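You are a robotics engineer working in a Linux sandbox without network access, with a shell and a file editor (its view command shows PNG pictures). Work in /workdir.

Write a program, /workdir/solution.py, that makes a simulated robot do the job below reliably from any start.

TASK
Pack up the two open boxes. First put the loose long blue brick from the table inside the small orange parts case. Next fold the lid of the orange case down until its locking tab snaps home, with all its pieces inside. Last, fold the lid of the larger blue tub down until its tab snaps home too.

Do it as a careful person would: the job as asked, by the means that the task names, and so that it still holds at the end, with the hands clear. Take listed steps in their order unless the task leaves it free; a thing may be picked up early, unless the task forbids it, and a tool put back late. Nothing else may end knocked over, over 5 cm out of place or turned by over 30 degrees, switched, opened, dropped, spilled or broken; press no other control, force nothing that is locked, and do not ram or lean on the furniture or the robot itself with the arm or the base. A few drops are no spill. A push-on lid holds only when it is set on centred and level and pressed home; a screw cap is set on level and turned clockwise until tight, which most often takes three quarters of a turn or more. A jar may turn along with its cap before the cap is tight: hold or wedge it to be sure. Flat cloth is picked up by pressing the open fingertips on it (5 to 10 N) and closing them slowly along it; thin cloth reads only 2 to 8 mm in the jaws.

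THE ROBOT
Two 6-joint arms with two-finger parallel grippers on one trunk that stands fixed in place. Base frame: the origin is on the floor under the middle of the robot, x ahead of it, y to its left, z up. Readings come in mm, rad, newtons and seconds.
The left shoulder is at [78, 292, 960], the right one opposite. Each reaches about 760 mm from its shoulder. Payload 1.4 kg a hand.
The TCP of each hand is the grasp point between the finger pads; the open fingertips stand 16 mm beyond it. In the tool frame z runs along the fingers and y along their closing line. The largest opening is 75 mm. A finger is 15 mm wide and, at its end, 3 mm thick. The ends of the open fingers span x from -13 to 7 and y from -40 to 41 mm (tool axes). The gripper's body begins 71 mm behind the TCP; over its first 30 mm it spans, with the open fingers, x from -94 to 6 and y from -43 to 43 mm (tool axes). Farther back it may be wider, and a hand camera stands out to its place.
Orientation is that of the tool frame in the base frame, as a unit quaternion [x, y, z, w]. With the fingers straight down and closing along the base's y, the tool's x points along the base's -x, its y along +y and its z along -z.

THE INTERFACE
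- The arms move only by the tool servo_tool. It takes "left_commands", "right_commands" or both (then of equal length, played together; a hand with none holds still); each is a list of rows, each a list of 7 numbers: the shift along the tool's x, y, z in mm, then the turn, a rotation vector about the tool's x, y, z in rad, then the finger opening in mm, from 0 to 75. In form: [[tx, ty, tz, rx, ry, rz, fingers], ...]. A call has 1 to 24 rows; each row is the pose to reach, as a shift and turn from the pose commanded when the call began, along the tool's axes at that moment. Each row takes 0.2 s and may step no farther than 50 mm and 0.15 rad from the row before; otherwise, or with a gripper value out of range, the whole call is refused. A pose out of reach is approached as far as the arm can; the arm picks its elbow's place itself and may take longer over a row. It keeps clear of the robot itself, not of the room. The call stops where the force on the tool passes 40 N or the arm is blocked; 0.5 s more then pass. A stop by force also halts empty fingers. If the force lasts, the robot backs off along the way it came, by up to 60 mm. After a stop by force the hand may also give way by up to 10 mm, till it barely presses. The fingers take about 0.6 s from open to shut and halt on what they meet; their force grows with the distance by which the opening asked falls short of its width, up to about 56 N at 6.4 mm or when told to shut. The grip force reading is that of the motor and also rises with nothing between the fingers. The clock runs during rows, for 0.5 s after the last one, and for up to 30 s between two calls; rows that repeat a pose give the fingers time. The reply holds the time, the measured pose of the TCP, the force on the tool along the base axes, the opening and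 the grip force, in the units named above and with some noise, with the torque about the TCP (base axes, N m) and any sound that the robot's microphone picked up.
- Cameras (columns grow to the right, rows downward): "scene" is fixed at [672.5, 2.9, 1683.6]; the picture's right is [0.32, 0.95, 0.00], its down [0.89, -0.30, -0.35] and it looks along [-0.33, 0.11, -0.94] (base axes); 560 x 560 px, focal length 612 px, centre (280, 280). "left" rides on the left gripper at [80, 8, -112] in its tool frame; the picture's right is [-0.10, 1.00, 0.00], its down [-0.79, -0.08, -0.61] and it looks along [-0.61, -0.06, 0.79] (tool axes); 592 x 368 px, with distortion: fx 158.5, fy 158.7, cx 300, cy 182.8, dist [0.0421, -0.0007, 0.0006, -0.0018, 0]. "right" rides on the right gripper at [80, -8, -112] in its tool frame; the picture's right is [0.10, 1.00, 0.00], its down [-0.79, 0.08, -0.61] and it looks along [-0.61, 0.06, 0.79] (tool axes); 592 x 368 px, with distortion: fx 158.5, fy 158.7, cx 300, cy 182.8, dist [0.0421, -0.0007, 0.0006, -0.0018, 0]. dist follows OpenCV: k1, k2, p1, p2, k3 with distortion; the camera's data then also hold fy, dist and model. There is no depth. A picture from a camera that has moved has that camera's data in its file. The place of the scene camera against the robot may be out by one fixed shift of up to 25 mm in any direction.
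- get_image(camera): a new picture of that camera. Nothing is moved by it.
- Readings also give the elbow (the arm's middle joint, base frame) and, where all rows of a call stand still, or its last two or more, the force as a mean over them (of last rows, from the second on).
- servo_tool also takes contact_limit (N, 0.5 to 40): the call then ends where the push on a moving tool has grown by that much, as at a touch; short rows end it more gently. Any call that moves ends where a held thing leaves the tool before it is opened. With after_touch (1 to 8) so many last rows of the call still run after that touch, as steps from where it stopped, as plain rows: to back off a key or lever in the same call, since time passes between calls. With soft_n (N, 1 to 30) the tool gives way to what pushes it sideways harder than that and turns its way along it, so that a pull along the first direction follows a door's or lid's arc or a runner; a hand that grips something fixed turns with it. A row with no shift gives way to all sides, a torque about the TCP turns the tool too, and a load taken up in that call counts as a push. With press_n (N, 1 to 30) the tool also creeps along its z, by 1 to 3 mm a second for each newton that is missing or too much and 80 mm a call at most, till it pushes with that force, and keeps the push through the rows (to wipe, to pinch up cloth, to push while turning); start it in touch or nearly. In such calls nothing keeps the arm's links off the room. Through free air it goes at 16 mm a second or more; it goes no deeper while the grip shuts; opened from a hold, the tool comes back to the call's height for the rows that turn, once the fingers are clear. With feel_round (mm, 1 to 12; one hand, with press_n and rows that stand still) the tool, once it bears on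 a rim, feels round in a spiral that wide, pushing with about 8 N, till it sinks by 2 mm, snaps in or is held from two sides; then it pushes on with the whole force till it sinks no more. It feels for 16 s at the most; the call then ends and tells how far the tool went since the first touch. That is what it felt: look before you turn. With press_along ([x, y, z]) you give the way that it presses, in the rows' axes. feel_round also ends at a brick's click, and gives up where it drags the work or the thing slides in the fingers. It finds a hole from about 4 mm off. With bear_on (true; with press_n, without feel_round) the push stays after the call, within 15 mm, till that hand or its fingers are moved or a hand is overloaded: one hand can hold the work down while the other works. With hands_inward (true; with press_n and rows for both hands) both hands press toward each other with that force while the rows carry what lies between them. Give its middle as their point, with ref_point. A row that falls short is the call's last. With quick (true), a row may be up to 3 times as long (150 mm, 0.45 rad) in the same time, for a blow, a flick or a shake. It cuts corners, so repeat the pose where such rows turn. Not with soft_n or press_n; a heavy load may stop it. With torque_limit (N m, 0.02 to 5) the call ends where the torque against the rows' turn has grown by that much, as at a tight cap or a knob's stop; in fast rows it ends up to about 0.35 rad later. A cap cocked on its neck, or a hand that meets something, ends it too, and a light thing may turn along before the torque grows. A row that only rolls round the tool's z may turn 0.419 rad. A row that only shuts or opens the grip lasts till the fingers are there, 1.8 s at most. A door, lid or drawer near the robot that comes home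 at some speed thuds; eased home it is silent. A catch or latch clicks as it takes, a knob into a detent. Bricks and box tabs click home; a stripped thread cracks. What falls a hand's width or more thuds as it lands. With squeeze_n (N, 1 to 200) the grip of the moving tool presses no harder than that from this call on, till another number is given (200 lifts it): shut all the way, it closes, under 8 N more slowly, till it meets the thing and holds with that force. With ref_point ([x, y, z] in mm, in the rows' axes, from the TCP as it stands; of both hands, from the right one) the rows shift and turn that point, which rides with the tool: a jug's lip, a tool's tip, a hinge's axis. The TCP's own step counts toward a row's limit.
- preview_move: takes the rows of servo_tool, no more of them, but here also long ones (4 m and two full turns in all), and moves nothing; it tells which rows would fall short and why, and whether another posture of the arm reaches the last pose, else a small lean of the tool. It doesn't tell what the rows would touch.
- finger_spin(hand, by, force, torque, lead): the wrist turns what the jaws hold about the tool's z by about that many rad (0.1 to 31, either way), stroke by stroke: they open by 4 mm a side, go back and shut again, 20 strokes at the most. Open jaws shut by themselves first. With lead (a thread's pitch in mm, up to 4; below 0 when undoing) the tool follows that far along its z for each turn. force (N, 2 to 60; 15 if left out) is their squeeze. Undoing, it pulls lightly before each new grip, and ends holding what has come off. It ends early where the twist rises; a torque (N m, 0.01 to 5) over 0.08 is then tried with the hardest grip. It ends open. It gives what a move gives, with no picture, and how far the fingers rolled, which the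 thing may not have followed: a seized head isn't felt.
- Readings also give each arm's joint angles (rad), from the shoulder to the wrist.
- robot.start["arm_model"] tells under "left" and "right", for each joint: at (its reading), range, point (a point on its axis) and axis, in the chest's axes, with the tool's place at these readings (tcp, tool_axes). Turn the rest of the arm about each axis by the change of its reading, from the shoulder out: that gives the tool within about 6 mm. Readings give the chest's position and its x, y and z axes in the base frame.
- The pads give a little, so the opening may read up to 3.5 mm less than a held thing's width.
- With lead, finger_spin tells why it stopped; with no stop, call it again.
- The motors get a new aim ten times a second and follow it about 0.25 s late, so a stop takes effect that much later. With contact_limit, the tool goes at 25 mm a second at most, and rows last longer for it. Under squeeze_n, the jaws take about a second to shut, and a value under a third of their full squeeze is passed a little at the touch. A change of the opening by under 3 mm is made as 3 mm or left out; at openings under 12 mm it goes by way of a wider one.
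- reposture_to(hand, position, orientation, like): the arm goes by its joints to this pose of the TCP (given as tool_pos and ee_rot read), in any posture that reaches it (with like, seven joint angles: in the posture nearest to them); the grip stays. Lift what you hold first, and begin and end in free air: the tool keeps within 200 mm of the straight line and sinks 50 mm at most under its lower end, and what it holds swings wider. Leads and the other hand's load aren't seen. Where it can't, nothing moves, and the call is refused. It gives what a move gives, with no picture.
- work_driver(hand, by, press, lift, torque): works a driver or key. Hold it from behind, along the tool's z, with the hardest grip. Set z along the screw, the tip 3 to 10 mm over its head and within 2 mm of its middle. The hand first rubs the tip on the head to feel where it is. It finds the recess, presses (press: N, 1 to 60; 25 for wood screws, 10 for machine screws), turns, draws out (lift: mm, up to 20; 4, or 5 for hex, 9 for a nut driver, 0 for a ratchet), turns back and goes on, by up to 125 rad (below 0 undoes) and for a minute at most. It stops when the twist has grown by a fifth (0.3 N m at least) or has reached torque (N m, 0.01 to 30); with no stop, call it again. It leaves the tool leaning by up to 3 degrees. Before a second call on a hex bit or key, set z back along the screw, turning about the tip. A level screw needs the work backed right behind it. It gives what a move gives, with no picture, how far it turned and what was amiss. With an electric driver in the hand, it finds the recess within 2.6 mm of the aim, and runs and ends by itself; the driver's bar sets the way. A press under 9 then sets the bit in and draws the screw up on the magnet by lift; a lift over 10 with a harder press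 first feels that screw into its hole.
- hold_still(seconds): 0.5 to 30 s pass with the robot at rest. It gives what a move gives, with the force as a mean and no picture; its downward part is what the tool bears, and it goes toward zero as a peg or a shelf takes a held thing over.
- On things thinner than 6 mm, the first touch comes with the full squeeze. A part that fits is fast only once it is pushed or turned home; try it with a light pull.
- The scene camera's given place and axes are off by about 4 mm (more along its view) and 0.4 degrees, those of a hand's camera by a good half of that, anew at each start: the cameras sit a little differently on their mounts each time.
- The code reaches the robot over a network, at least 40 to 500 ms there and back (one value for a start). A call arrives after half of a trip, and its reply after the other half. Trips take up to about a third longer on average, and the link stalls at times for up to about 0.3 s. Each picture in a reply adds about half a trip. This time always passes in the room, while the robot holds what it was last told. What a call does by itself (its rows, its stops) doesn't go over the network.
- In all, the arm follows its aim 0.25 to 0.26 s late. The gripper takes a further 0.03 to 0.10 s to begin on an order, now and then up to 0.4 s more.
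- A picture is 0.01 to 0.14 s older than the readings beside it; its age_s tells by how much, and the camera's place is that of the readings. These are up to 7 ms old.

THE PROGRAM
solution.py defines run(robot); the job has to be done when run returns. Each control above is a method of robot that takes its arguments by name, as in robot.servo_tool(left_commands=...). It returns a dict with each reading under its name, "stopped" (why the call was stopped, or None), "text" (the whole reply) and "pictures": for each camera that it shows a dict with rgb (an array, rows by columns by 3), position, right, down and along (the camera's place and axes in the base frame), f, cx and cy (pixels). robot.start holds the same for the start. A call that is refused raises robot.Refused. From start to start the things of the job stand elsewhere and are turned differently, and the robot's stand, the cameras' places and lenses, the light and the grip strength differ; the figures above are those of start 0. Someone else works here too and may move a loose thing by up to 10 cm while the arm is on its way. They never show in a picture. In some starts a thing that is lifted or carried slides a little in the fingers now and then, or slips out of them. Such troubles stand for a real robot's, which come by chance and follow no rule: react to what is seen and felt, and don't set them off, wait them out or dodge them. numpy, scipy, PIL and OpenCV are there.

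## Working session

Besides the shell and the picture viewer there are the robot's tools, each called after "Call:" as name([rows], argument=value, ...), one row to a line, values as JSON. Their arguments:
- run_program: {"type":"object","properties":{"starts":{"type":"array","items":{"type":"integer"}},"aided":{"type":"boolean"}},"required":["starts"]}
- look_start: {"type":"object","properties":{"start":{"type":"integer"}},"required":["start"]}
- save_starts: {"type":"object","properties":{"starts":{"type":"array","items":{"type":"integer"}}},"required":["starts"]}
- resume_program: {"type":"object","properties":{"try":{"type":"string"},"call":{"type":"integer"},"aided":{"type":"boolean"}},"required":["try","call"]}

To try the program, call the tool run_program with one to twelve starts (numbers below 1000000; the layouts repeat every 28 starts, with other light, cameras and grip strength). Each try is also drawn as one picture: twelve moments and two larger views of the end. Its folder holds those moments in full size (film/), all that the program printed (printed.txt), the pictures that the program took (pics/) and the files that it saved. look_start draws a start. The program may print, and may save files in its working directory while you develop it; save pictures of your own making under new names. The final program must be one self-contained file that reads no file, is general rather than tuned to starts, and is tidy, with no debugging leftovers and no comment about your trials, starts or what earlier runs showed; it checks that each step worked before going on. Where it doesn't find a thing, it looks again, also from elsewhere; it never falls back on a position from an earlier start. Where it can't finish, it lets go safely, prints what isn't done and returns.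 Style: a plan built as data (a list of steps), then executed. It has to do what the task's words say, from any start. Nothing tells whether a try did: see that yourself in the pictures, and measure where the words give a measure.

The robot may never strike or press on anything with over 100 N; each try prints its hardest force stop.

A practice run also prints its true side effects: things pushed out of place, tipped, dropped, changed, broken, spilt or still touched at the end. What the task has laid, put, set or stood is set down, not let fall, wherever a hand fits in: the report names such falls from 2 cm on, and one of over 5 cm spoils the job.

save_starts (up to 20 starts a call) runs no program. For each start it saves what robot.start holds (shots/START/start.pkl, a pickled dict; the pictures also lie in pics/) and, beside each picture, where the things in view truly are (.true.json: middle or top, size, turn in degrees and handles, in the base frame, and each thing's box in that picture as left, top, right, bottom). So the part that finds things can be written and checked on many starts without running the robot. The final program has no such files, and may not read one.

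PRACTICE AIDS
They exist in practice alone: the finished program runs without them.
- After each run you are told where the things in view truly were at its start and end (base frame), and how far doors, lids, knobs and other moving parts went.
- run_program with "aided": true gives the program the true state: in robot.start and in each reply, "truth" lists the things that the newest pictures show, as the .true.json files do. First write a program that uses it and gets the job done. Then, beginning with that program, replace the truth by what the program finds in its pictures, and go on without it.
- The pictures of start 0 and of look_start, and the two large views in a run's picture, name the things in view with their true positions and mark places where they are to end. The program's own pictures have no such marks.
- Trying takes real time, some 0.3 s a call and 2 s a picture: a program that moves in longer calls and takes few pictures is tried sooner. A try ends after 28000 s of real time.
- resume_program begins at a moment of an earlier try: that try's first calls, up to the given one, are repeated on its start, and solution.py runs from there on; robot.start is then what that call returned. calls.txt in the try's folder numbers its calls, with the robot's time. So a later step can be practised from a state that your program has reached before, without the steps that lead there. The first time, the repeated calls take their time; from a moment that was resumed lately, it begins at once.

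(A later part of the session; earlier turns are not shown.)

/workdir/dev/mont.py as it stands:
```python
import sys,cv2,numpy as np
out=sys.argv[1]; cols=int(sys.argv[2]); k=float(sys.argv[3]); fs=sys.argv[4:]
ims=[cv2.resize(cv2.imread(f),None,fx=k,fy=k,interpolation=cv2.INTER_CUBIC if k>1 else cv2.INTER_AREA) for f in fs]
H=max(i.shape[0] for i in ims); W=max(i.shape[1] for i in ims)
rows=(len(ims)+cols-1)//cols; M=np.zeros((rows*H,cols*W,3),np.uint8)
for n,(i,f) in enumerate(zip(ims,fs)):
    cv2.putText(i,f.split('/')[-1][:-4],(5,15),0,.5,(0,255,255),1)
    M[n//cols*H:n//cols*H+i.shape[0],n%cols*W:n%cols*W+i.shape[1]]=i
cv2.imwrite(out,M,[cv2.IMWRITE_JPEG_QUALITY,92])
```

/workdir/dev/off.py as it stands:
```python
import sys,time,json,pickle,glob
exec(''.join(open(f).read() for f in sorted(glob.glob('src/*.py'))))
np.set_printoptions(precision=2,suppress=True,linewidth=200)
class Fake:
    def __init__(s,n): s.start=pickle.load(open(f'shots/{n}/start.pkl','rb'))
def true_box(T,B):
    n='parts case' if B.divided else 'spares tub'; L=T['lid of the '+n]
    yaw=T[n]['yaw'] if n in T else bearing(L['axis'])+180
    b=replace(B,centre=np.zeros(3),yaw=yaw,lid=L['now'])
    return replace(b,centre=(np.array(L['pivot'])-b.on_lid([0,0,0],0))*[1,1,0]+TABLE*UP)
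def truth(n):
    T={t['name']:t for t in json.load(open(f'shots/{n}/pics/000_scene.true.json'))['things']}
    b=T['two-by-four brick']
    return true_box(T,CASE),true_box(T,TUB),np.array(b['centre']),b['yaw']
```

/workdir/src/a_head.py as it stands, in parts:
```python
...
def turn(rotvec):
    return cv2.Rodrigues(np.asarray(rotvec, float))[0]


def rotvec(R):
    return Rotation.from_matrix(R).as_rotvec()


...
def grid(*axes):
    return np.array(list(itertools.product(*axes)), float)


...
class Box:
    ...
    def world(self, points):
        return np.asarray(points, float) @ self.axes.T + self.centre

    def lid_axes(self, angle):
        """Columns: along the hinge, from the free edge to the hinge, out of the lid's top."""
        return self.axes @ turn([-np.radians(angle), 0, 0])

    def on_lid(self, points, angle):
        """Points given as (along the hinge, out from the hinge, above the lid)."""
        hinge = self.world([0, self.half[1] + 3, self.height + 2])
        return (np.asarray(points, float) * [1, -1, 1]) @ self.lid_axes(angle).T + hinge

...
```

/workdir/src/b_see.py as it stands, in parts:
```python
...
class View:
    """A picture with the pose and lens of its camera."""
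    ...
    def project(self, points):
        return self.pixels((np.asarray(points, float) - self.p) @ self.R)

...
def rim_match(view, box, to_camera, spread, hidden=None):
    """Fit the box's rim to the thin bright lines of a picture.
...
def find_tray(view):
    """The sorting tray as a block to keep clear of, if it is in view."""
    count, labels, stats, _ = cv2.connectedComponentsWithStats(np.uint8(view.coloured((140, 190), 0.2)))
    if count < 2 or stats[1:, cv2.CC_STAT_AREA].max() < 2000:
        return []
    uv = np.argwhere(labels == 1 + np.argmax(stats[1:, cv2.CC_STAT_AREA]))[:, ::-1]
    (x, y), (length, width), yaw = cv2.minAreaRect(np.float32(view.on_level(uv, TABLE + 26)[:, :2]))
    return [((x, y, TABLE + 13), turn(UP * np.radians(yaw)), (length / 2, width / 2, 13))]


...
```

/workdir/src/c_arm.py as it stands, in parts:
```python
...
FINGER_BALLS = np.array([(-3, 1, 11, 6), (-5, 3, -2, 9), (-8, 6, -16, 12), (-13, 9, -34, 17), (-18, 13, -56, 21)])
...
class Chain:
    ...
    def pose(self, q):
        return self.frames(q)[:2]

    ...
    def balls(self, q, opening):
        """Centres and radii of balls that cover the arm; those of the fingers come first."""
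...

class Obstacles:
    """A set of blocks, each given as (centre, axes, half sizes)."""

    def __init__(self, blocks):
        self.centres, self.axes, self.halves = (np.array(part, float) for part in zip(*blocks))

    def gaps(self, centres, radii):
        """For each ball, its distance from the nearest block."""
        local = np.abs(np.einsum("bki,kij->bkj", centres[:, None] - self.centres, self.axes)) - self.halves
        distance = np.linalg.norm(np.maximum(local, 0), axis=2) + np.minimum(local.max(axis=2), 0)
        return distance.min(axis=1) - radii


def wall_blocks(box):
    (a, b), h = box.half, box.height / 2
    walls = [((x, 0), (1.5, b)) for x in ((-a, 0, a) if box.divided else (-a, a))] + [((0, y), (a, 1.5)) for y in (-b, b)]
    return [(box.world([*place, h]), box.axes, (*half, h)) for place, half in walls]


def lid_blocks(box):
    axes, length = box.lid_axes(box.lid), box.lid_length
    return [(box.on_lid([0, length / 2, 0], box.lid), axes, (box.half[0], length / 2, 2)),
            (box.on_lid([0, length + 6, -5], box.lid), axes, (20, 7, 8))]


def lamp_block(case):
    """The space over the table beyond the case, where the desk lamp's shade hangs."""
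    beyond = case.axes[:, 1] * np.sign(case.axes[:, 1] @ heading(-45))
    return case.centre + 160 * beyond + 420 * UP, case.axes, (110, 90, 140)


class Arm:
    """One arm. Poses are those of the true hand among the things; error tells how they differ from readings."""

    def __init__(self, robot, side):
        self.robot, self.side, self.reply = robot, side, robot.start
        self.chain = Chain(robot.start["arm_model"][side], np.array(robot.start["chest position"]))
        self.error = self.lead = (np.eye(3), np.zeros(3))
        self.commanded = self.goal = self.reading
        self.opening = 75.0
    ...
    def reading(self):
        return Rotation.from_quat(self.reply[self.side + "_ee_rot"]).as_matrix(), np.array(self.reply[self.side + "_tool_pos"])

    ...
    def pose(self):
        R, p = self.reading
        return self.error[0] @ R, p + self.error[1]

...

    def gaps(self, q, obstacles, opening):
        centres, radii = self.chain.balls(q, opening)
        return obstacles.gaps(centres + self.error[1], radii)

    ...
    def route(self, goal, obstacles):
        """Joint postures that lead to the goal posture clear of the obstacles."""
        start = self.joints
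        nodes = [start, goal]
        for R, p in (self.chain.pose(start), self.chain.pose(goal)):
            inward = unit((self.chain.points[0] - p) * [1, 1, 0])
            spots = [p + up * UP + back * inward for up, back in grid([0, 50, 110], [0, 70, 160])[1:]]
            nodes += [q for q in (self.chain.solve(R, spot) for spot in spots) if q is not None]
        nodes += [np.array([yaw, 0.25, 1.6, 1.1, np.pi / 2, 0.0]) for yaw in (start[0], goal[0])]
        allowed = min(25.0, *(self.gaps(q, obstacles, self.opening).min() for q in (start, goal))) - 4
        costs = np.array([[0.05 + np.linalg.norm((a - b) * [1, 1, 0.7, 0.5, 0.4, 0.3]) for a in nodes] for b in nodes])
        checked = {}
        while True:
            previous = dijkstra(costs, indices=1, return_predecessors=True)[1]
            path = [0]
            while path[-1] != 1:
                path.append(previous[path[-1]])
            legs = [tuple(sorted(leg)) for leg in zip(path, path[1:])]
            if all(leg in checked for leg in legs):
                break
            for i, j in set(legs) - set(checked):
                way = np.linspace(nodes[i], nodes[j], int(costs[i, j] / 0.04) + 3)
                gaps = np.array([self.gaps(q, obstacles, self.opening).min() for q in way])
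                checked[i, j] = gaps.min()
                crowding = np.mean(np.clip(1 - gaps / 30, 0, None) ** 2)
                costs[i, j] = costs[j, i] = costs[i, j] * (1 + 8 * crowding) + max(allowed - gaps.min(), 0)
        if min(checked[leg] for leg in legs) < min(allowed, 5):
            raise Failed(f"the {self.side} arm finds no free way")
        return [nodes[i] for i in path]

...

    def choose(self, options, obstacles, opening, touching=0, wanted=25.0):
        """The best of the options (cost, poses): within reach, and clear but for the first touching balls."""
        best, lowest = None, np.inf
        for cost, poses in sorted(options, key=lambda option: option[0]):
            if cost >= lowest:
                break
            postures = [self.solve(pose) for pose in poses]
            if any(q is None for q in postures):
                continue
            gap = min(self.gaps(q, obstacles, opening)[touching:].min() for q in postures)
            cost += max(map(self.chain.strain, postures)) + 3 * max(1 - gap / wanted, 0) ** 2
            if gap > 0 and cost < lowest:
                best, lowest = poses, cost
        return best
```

```bash
cd /workdir; cat dev/e1.py; ls runs/003_start4/pics | grep png; python dev/mont.py v/m.jpg 3 0.8 runs/003_start4/pics/*_right.png runs/003_start4/pics/*_left.png; cat runs/003_start4/pics/000_right.json
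```

```text
def run(robot):
    log=[]
    try:
        T=things(robot.start)
        R=Arm(robot,'right',log); L=Arm(robot,'left',log)
        c=np.array(T['parts case']['centre']); b=np.array(T['two-by-four brick']['centre']); t=np.array(T['spares tub']['centre'])
        r=L.go([(tool(0),np.array([300,400,1030.]))],tag='Lpark'); print(r['text']); print(r.keys())
        R.go([(tool(12,30),np.array([c[0]-40,c[1],960]))],tag='case30'); r=R.snap('right'); print(r['text'],r.keys()); R.snap('scene')
        R.go([],hold=3,tag='hold')
        R.go([(tool(45,30),np.array([c[0]-20,c[1]-20,900]))],tag='case45'); R.snap('right')
        R.go([(tool(12,60),np.array([c[0]-50,c[1],960]))],tag='case60'); R.snap('right')
        R.go([(tool(40,0),np.array([b[0],b[1],900]))],tag='brick'); R.snap('right')
        R.go([(tool(40,0),np.array([b[0],b[1],820]))],tag='brick'); R.snap('right')
        R.go([],hold=3,opening=0,tag='shut'); R.snap('right'); R.snap('left'); R.snap('scene')
        R.go([(tool(40,0),np.array([b[0]-60,b[1],820]))],tag='beside')
        R.go([(tool(40,0),np.array([b[0]-60,b[1],790]))],tag='beside')
        for z in (785,780,775,770,765,760,755):
            R.go([(tool(40,0),np.array([b[0]-60,b[1],z]))],tag='down',hold=2)
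        R.go([(tool(40,0),np.array([b[0]-60,b[1],800]))],tag='up',hold=2)
        r=R.go([(tool(40,0),np.array([b[0]-60,b[1],750]))],tag='touch',contact_limit=5); print(r['text'])
        R.go([],hold=3,tag='hold')
        R.go([(R.R,R.p+UP*30)],hold=2,tag='up30')
        R.go([(tool(20,0),np.array([300,-200,1000.]))],tag='park')
        L.go([(tool(0,30),np.array([t[0]-60,t[1]+20,980]))],tag='tub'); L.snap('left'); L.snap('scene')
    finally:
        pickle.dump(log,open('log.pkl','wb'))
000_left.png
000_right.png
000_scene.png
004_right.png
005_scene.png
008_right.png
011_right.png
013_right.png
015_right.png
018_right.png
019_left.png
020_scene.png
039_left.png
040_scene.png
{"position": [179.0, -98.0, 1129.0], "right": [-0.1015, 0.9949, 0.001], "down": [0.7835, 0.0793, 0.6163], "along": [0.613, 0.0634, -0.7875], "f": 158.5, "cx": 300.0, "cy": 182.8, "fy": 158.7, "dist": [0.0421, -0.0007, 0.0006, -0.0018, 0], "model": "radial", "age_s": 0.039}
```

View /workdir/v/m.jpg

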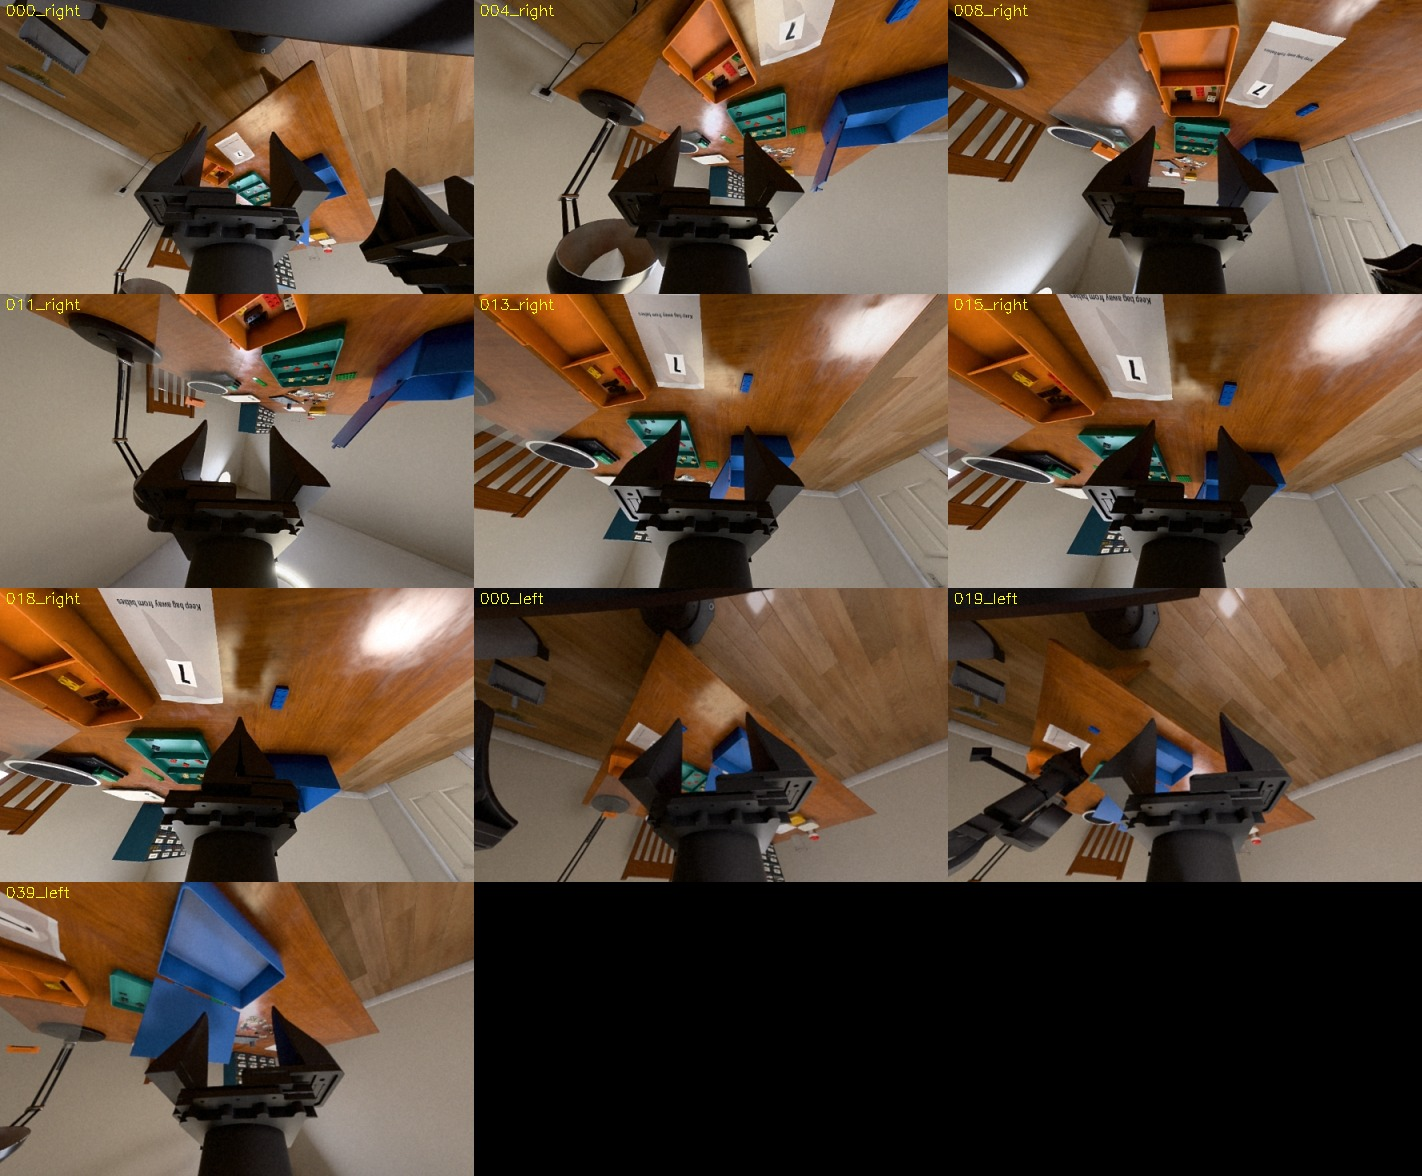

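```bash
cd /workdir; cat >> src/b_see.py <<'E'


def hand_error(view, box, tcp, known, spread):
    """How the hand that took this picture truly stands to the box, against its reading tcp.

    Gives the turn and shift from the reading to the truth, sought around the known ones,
    and the share of the rim found.
    """
    def to_camera(x, points):
        spins = Rotation.from_rotvec(x[:, :3]).as_matrix() @ known[0]
        return ((points - (tcp + known[1] + x[:, 3:])[:, None]) @ spins + tcp - view.p) @ view.R

    x, share = rim_match(view, box, to_camera, np.repeat(spread, 3))
    return (turn(x[:3]) @ known[0], known[1] + x[3:]), share
E
cat > dev/show.py <<'E'
def loadpic(f):
    p=json.load(open(f[:-4]+'.json')); p['rgb']=cv2.imread(f)[:,:,::-1].copy(); return p
def cam_tcp(v,side):
    s=1 if side=='left' else -1
    A=Rotation.from_matrix(np.array([[-.1*s,1,0],[-.79,-.08*s,-.61],[-.61,-.06*s,.79]]).T).as_matrix()
    R=v.R@A.T; return R,v.p-R@[80,8*s,-112]
def corrected(v,tcp,err):
    import copy; w=copy.copy(v); w.R=err[0]@v.R; w.p=tcp+err[1]+err[0]@(v.p-tcp); return w
def overlay(v,boxes,k=2,col=(0,255,0),im=None):
    if im is None: im=cv2.resize(np.uint8(v.rgb[:,:,::-1]),None,fx=k,fy=k,interpolation=cv2.INTER_CUBIC)
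    for b in boxes:
        a=b.half[0]; L=b.lid_length
        P=np.vstack([b.rim()[0][::2],b.on_lid(grid([-a,a],np.linspace(0,L,8),[0]),b.lid),b.on_lid(grid(np.linspace(-a,a,10),[L],[0]),b.lid)])
        for u in (v.project(P)+.5)*k-.5:
            if np.abs(u).max()<5000: cv2.circle(im,tuple(np.round(u*16).astype(int)),14,col,-1,cv2.LINE_AA,4)
    return im
def mont(ims,out,cols):
    H=max(i.shape[0] for i in ims); W=max(i.shape[1] for i in ims)
    rows=(len(ims)+cols-1)//cols; M=np.zeros((rows*H,cols*W,3),np.uint8)
    for n,i in enumerate(ims): M[n//cols*H:n//cols*H+i.shape[0],n%cols*W:n%cols*W+i.shape[1]]=i
    cv2.imwrite(out,M,[cv2.IMWRITE_JPEG_QUALITY,92])
E
cat > /tmp/x.py <<'E'
exec(open('dev/off.py').read()+open('dev/show.py').read())
case,tub,_,_=truth(4); ims=[]
for f,b in (('004_right',case),('008_right',case),('011_right',case),('013_right',case),('004_right',tub),('039_left',tub)):
    v=View(loadpic(f'runs/003_start4/pics/{f}.png')); R,tcp=cam_tcp(v,f[4:]); t=time.time()
    e,sh=hand_error(v,b,tcp,(np.eye(3),np.zeros(3)),(0.04,10))
    print(f,tcp,np.degrees(rotvec(e[0])),e[1],round(sh,2),round(time.time()-t,1))
    ims.append(overlay(corrected(v,tcp,e),[b],im=overlay(v,[b],col=(0,0,255)))[:420])
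mont(ims,'v/m.jpg',2)
E
python /tmp/x.py
```

```text
004_right [ 544.76 -173.89  963.37] [-1.36  1.38  0.67] [0.2  3.08 7.34] 1.0 1.3
008_right [ 568.56 -191.76  904.37] [-1.88  2.65  1.83] [ 2.51 -2.13 11.54] 0.82 1.0
011_right [ 538.8  -173.75  955.69] [-2.74 -0.09 -0.75] [-0.11  8.44  0.65] 1.0 1.1
013_right [465.1    2.43 916.2 ] [-1.36 -0.26  0.51] [ 0.37  1.65 -0.68] 1.0 1.1
004_right [ 544.76 -173.89  963.37] [-0.79 -0.56 -0.12] [-10.6    5.7    0.79] 0.8 1.3
039_left [525.55 283.66 982.14] [0.1  4.26 0.01] [ 1.81  5.59 -4.59] 1.0 1.3
```

View /workdir/v/m.jpg

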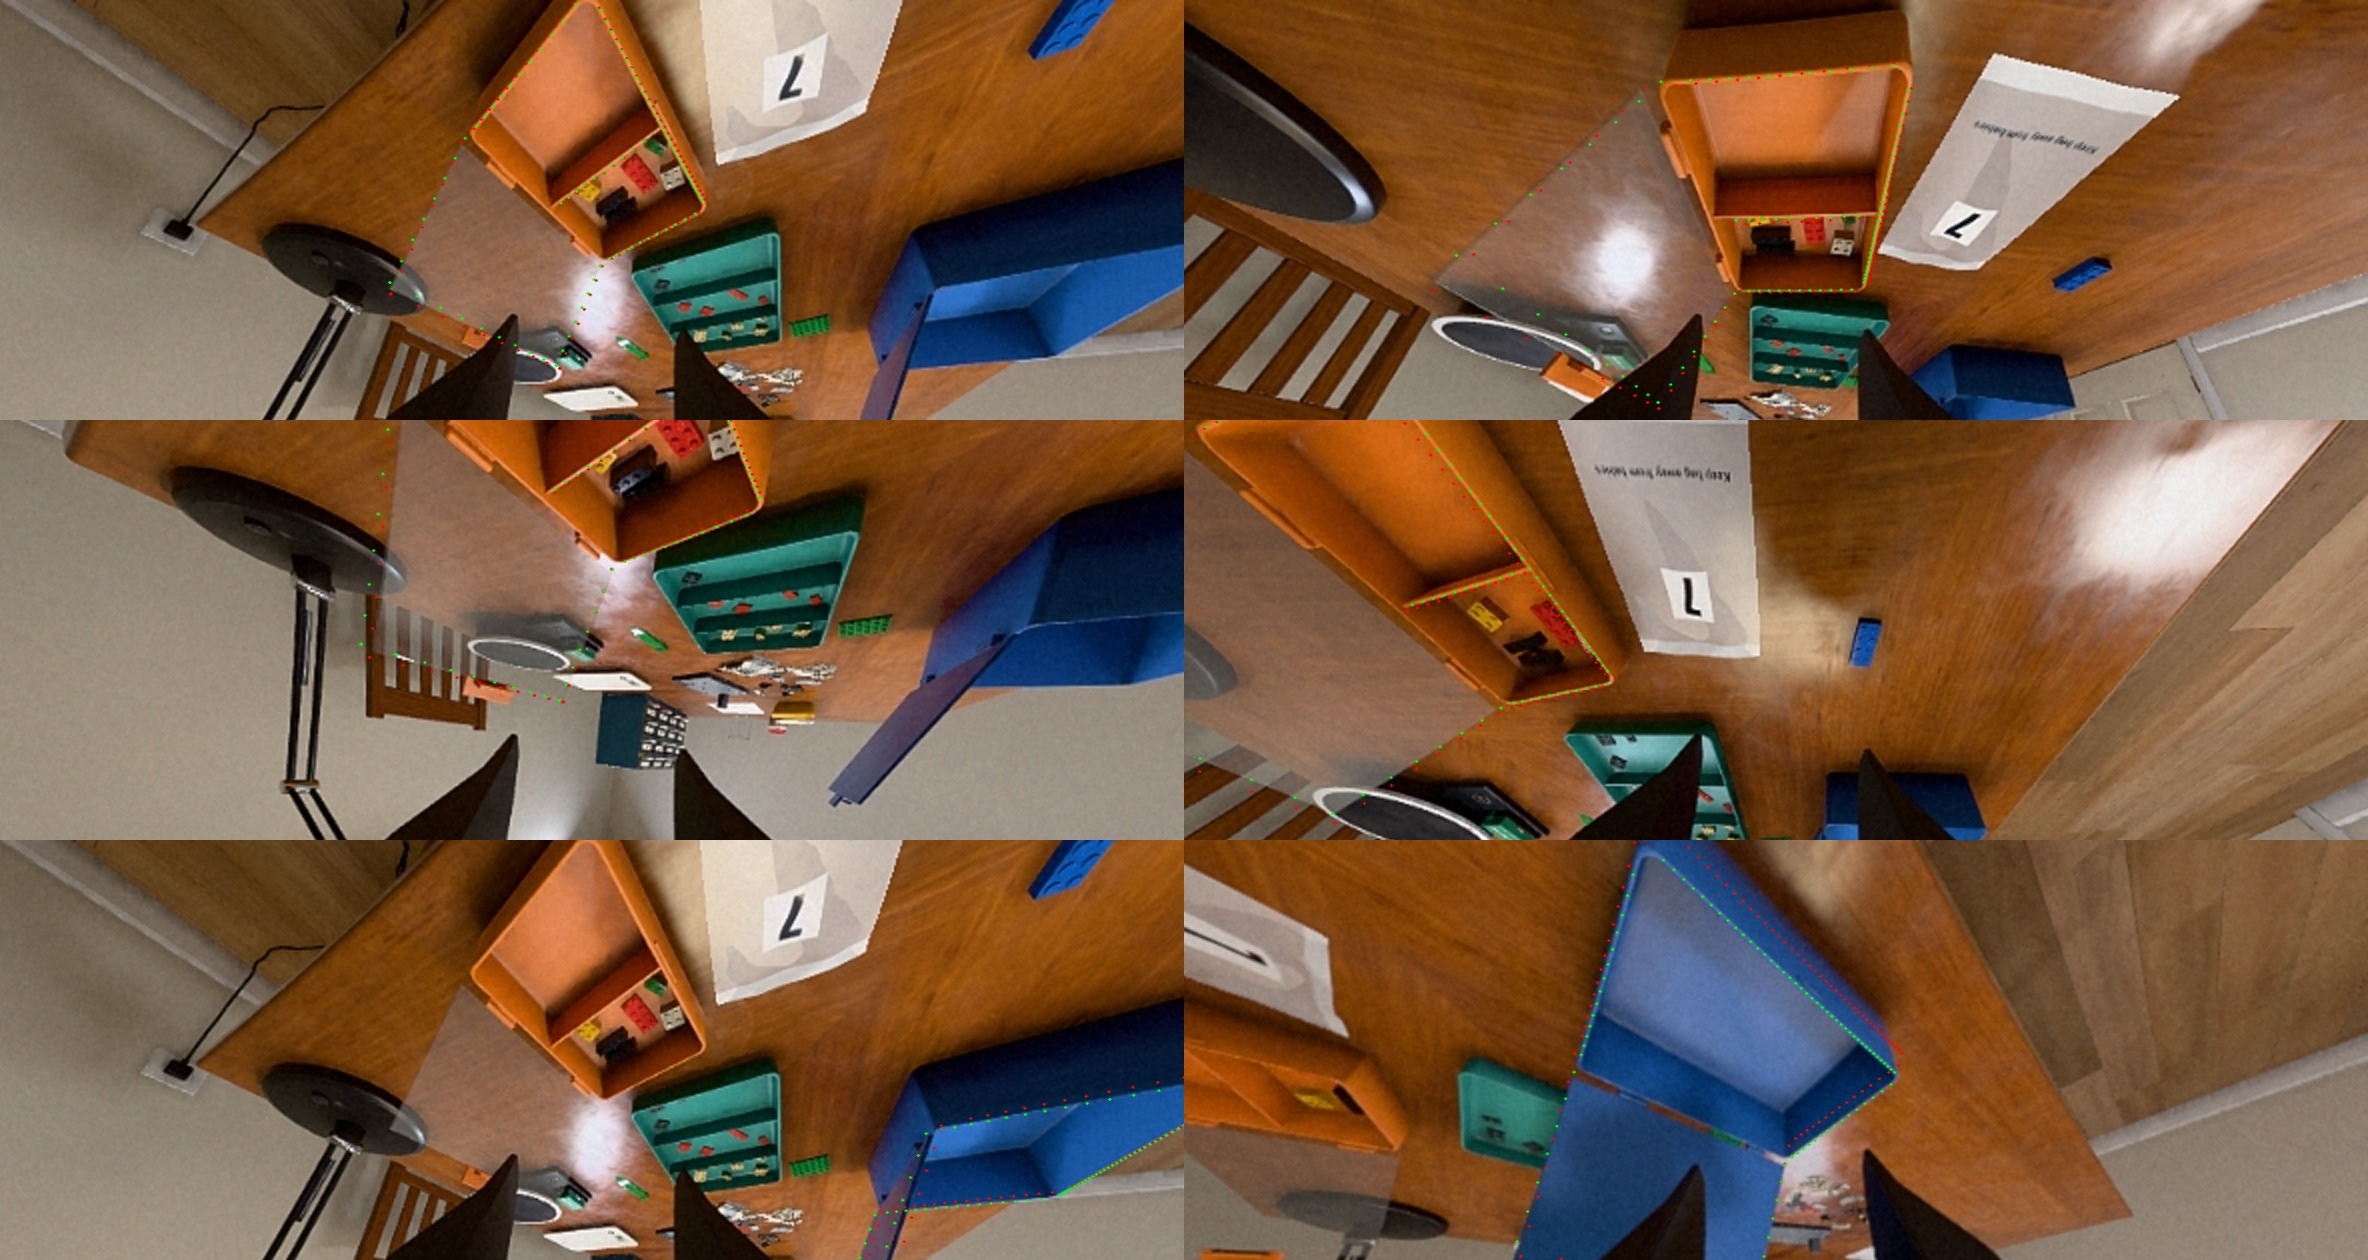

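```bash
cd /workdir; python - <<'E'
import re
s=open('src/c_arm.py').read()
a=s.index('class Obstacles:'); b=s.index('class Arm:')
s=s[:a]+'''class Obstacles:
    """Blocks, each as (centre, axes, half sizes, rounding). The fingers may touch those in handled."""

    def __init__(self, blocks, handled=()):
        self.centres, self.axes, self.halves, self.roundings = (np.array(p, float) for p in zip(*blocks, *handled))
        self.fixed = len(blocks)

    def gap(self, centres, radii):
        """The least distance between an arm's balls and the blocks."""
        local = np.abs(np.einsum("bki,kij->bkj", centres[:, None] - self.centres, self.axes)) - self.halves
        distance = np.linalg.norm(np.maximum(local, 0), axis=2) + np.minimum(local.max(axis=2), 0)
        distance[:2 * len(FINGER_BALLS), self.fixed:] = np.inf
        return np.min(distance - self.roundings - radii[:, None])


TABLE_BLOCK = ((700, 0, TABLE - 50), np.eye(3), (600, 800, 50), 0)


def wall_blocks(box):
    (a, b), h = box.half, box.height / 2
    walls = [((x, 0), (1.5, b)) for x in ((-a, 0, a) if box.divided else (-a, a))] + [((0, y), (a, 1.5)) for y in (-b, b)]
    return [(box.world([*place, h]), box.axes, (*half, h), 0) for place, half in walls]


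def lid_blocks(box):
    axes, length = box.lid_axes(box.lid), box.lid_length
    return [(box.on_lid([0, length / 2, 0], box.lid), axes, (box.half[0], length / 2, 2), 0),
            (box.on_lid([0, length + 6, -5], box.lid), axes, (20, 7, 8), 0)]


def lamp_block(tub):
    """The space beyond the case where the desk lamp's shade hangs."""
    return tub.world([287, 462, 400]), np.eye(3), (0, 0, 55), 68


'''+s[b:]
s=s.replace('''    def gaps(self, q, obstacles, opening):
        centres, radii = self.chain.balls(q, opening)
        return obstacles.gaps(centres + self.error[1], radii)''','''    def gap(self, q, obstacles, opening):
        centres, radii = self.chain.balls(q, opening)
        return obstacles.gap(centres + self.error[1], radii)''')
s=s.replace("self.gaps(q, obstacles, self.opening).min()","self.gap(q, obstacles, self.opening)")
s=s.replace("def choose(self, options, obstacles, opening, touching=0, wanted=25.0):","def choose(self, options, obstacles, opening, wanted=25.0):")
s=s.replace('within reach, and clear but for the first touching balls.','within reach and clear of the obstacles. None if there is none.')
s=s.replace("self.gaps(q, obstacles, opening)[touching:].min()","self.gap(q, obstacles, opening)")
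open('src/c_arm.py','w').write(s)
s=open('src/b_see.py').read()
s=s.replace("(length / 2, width / 2, 13))]","(length / 2, width / 2, 13), 0)]")
open('src/b_see.py','w').write(s)
E
cat > /tmp/x.py <<'E'
exec(open('dev/off.py').read())
c,t,_,_=truth(4); print(lamp_block(t)[0], t.centre+[124,-530,345])
st=Fake(4).start; A=Arm(Fake(4),'right')
print(A.chain.pose(A.joints)[1],A.reading[1])
log=pickle.load(open('runs/004_start4/log.pkl','rb'))
for tag,side,R,p,r in log:
    if side!='right': continue
    A.reply=r; R1,p1=A.chain.pose(A.joints); R2,p2=A.reading
    print(tag,p1-p2,np.degrees(rotvec(R1@R2.T)))
print(log[3][4]['text'])
E
python /tmp/x.py
```

```text
[ 710.59 -267.47 1160.  ] [ 710.85 -267.85 1105.  ]
[ 258.49  -89.4  1017.79] [ 258.6  -89.4 1017.7]
over [ 0.47 -0.34  0.09] [-0.02 -0.12 -0.08]
behind [-0.01 -0.26 -0.39] [ 0.02  0.12 -0.  ]
th105 [0.58 0.77 0.2 ] [-0.03 -0.09  0.09]
th95 [ 0.02  0.45 -0.36] [ 0.1   0.06 -0.04]
th85 [-0.07 -0.12 -0.82] [ 0.06  0.19 -0.04]
th70 [ 0.46 -0.04  0.25] [-0.05 -0.08 -0.  ]
th50 [0.2  0.24 0.28] [0.   0.02 0.09]
th30 [-0.03  0.48 -0.11] [-0.06  0.05  0.  ]
th10 [-0.27  0.23  0.02] [0.02 0.06 0.01]
overtab [-0.15 -0.78 -0.62] [-0.08  0.15  0.  ]
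press5 [ 0.34 -0.5  -0.47] [ 0.01 -0.04 -0.02]
press-5 [ 0.67 -0.46 -0.04] [-0.03 -0.1  -0.08]
press-15 [0.17 0.61 0.33] [-0.01 -0.04  0.04]
press-25 [ 0.33  0.12 -0.44] [-0.05  0.02  0.01]
press-40 [ 0.18 -0.1  -0.35] [-0.01  0.03  0.02]
press-55 [-0.08  0.02 -0.17] [-0.03 -0.02 -0.06]
press-70 [0.64 0.27 0.49] [ 0.01 -0.12 -0.05]
up [0.14 0.22 0.49] [ 0.03 -0.05  0.05]
park [-0.25  0.08 -0.27] [0.03 0.05 0.1 ]
time_s: 7.3
left_tool_pos: [299.8, 402.5, 1029.9]
left_ee_rot: [-0.001, 1.0, 0.005, 0.002]
left_force: [-2.4, -1.4, -2.5]
left_wrist_torque: [0.03, -0.04, 0.07]
left_opening: 75.0
left_gripper_force: 0.1
left_joint angles: [-0.342, 0.124, 0.0, 1.494, 1.517, 1.58, -0.34]
left_elbow: [110.2, 318.0, 1222.3]
right_tool_pos: [665.3, -277.0, 909.2]
right_ee_rot: [-0.161, 0.895, 0.058, 0.412]
right_force: [1.7, -1.4, 4.0]
right_wrist_torque: [-0.03, -0.13, -0.02]
right_opening: 0.0
right_gripper_force: 43.4
right_joint angles: [-0.012, 0.801, 0.0, 1.18, 0.332, 1.323, -0.258]
right_elbow: [269.1, -301.9, 1144.1]
right joints allow a turn about the tool's z of: [2.269, -1.745]
the right forearm leant on something, up to 5 N
chest position: [-0.0, 0.1, 959.9]
chest axes: [[1.0, 0.0, 0.0001], [0.0, 1.0, 0.0], [-0.0001, 0.0, 1.0]]
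```

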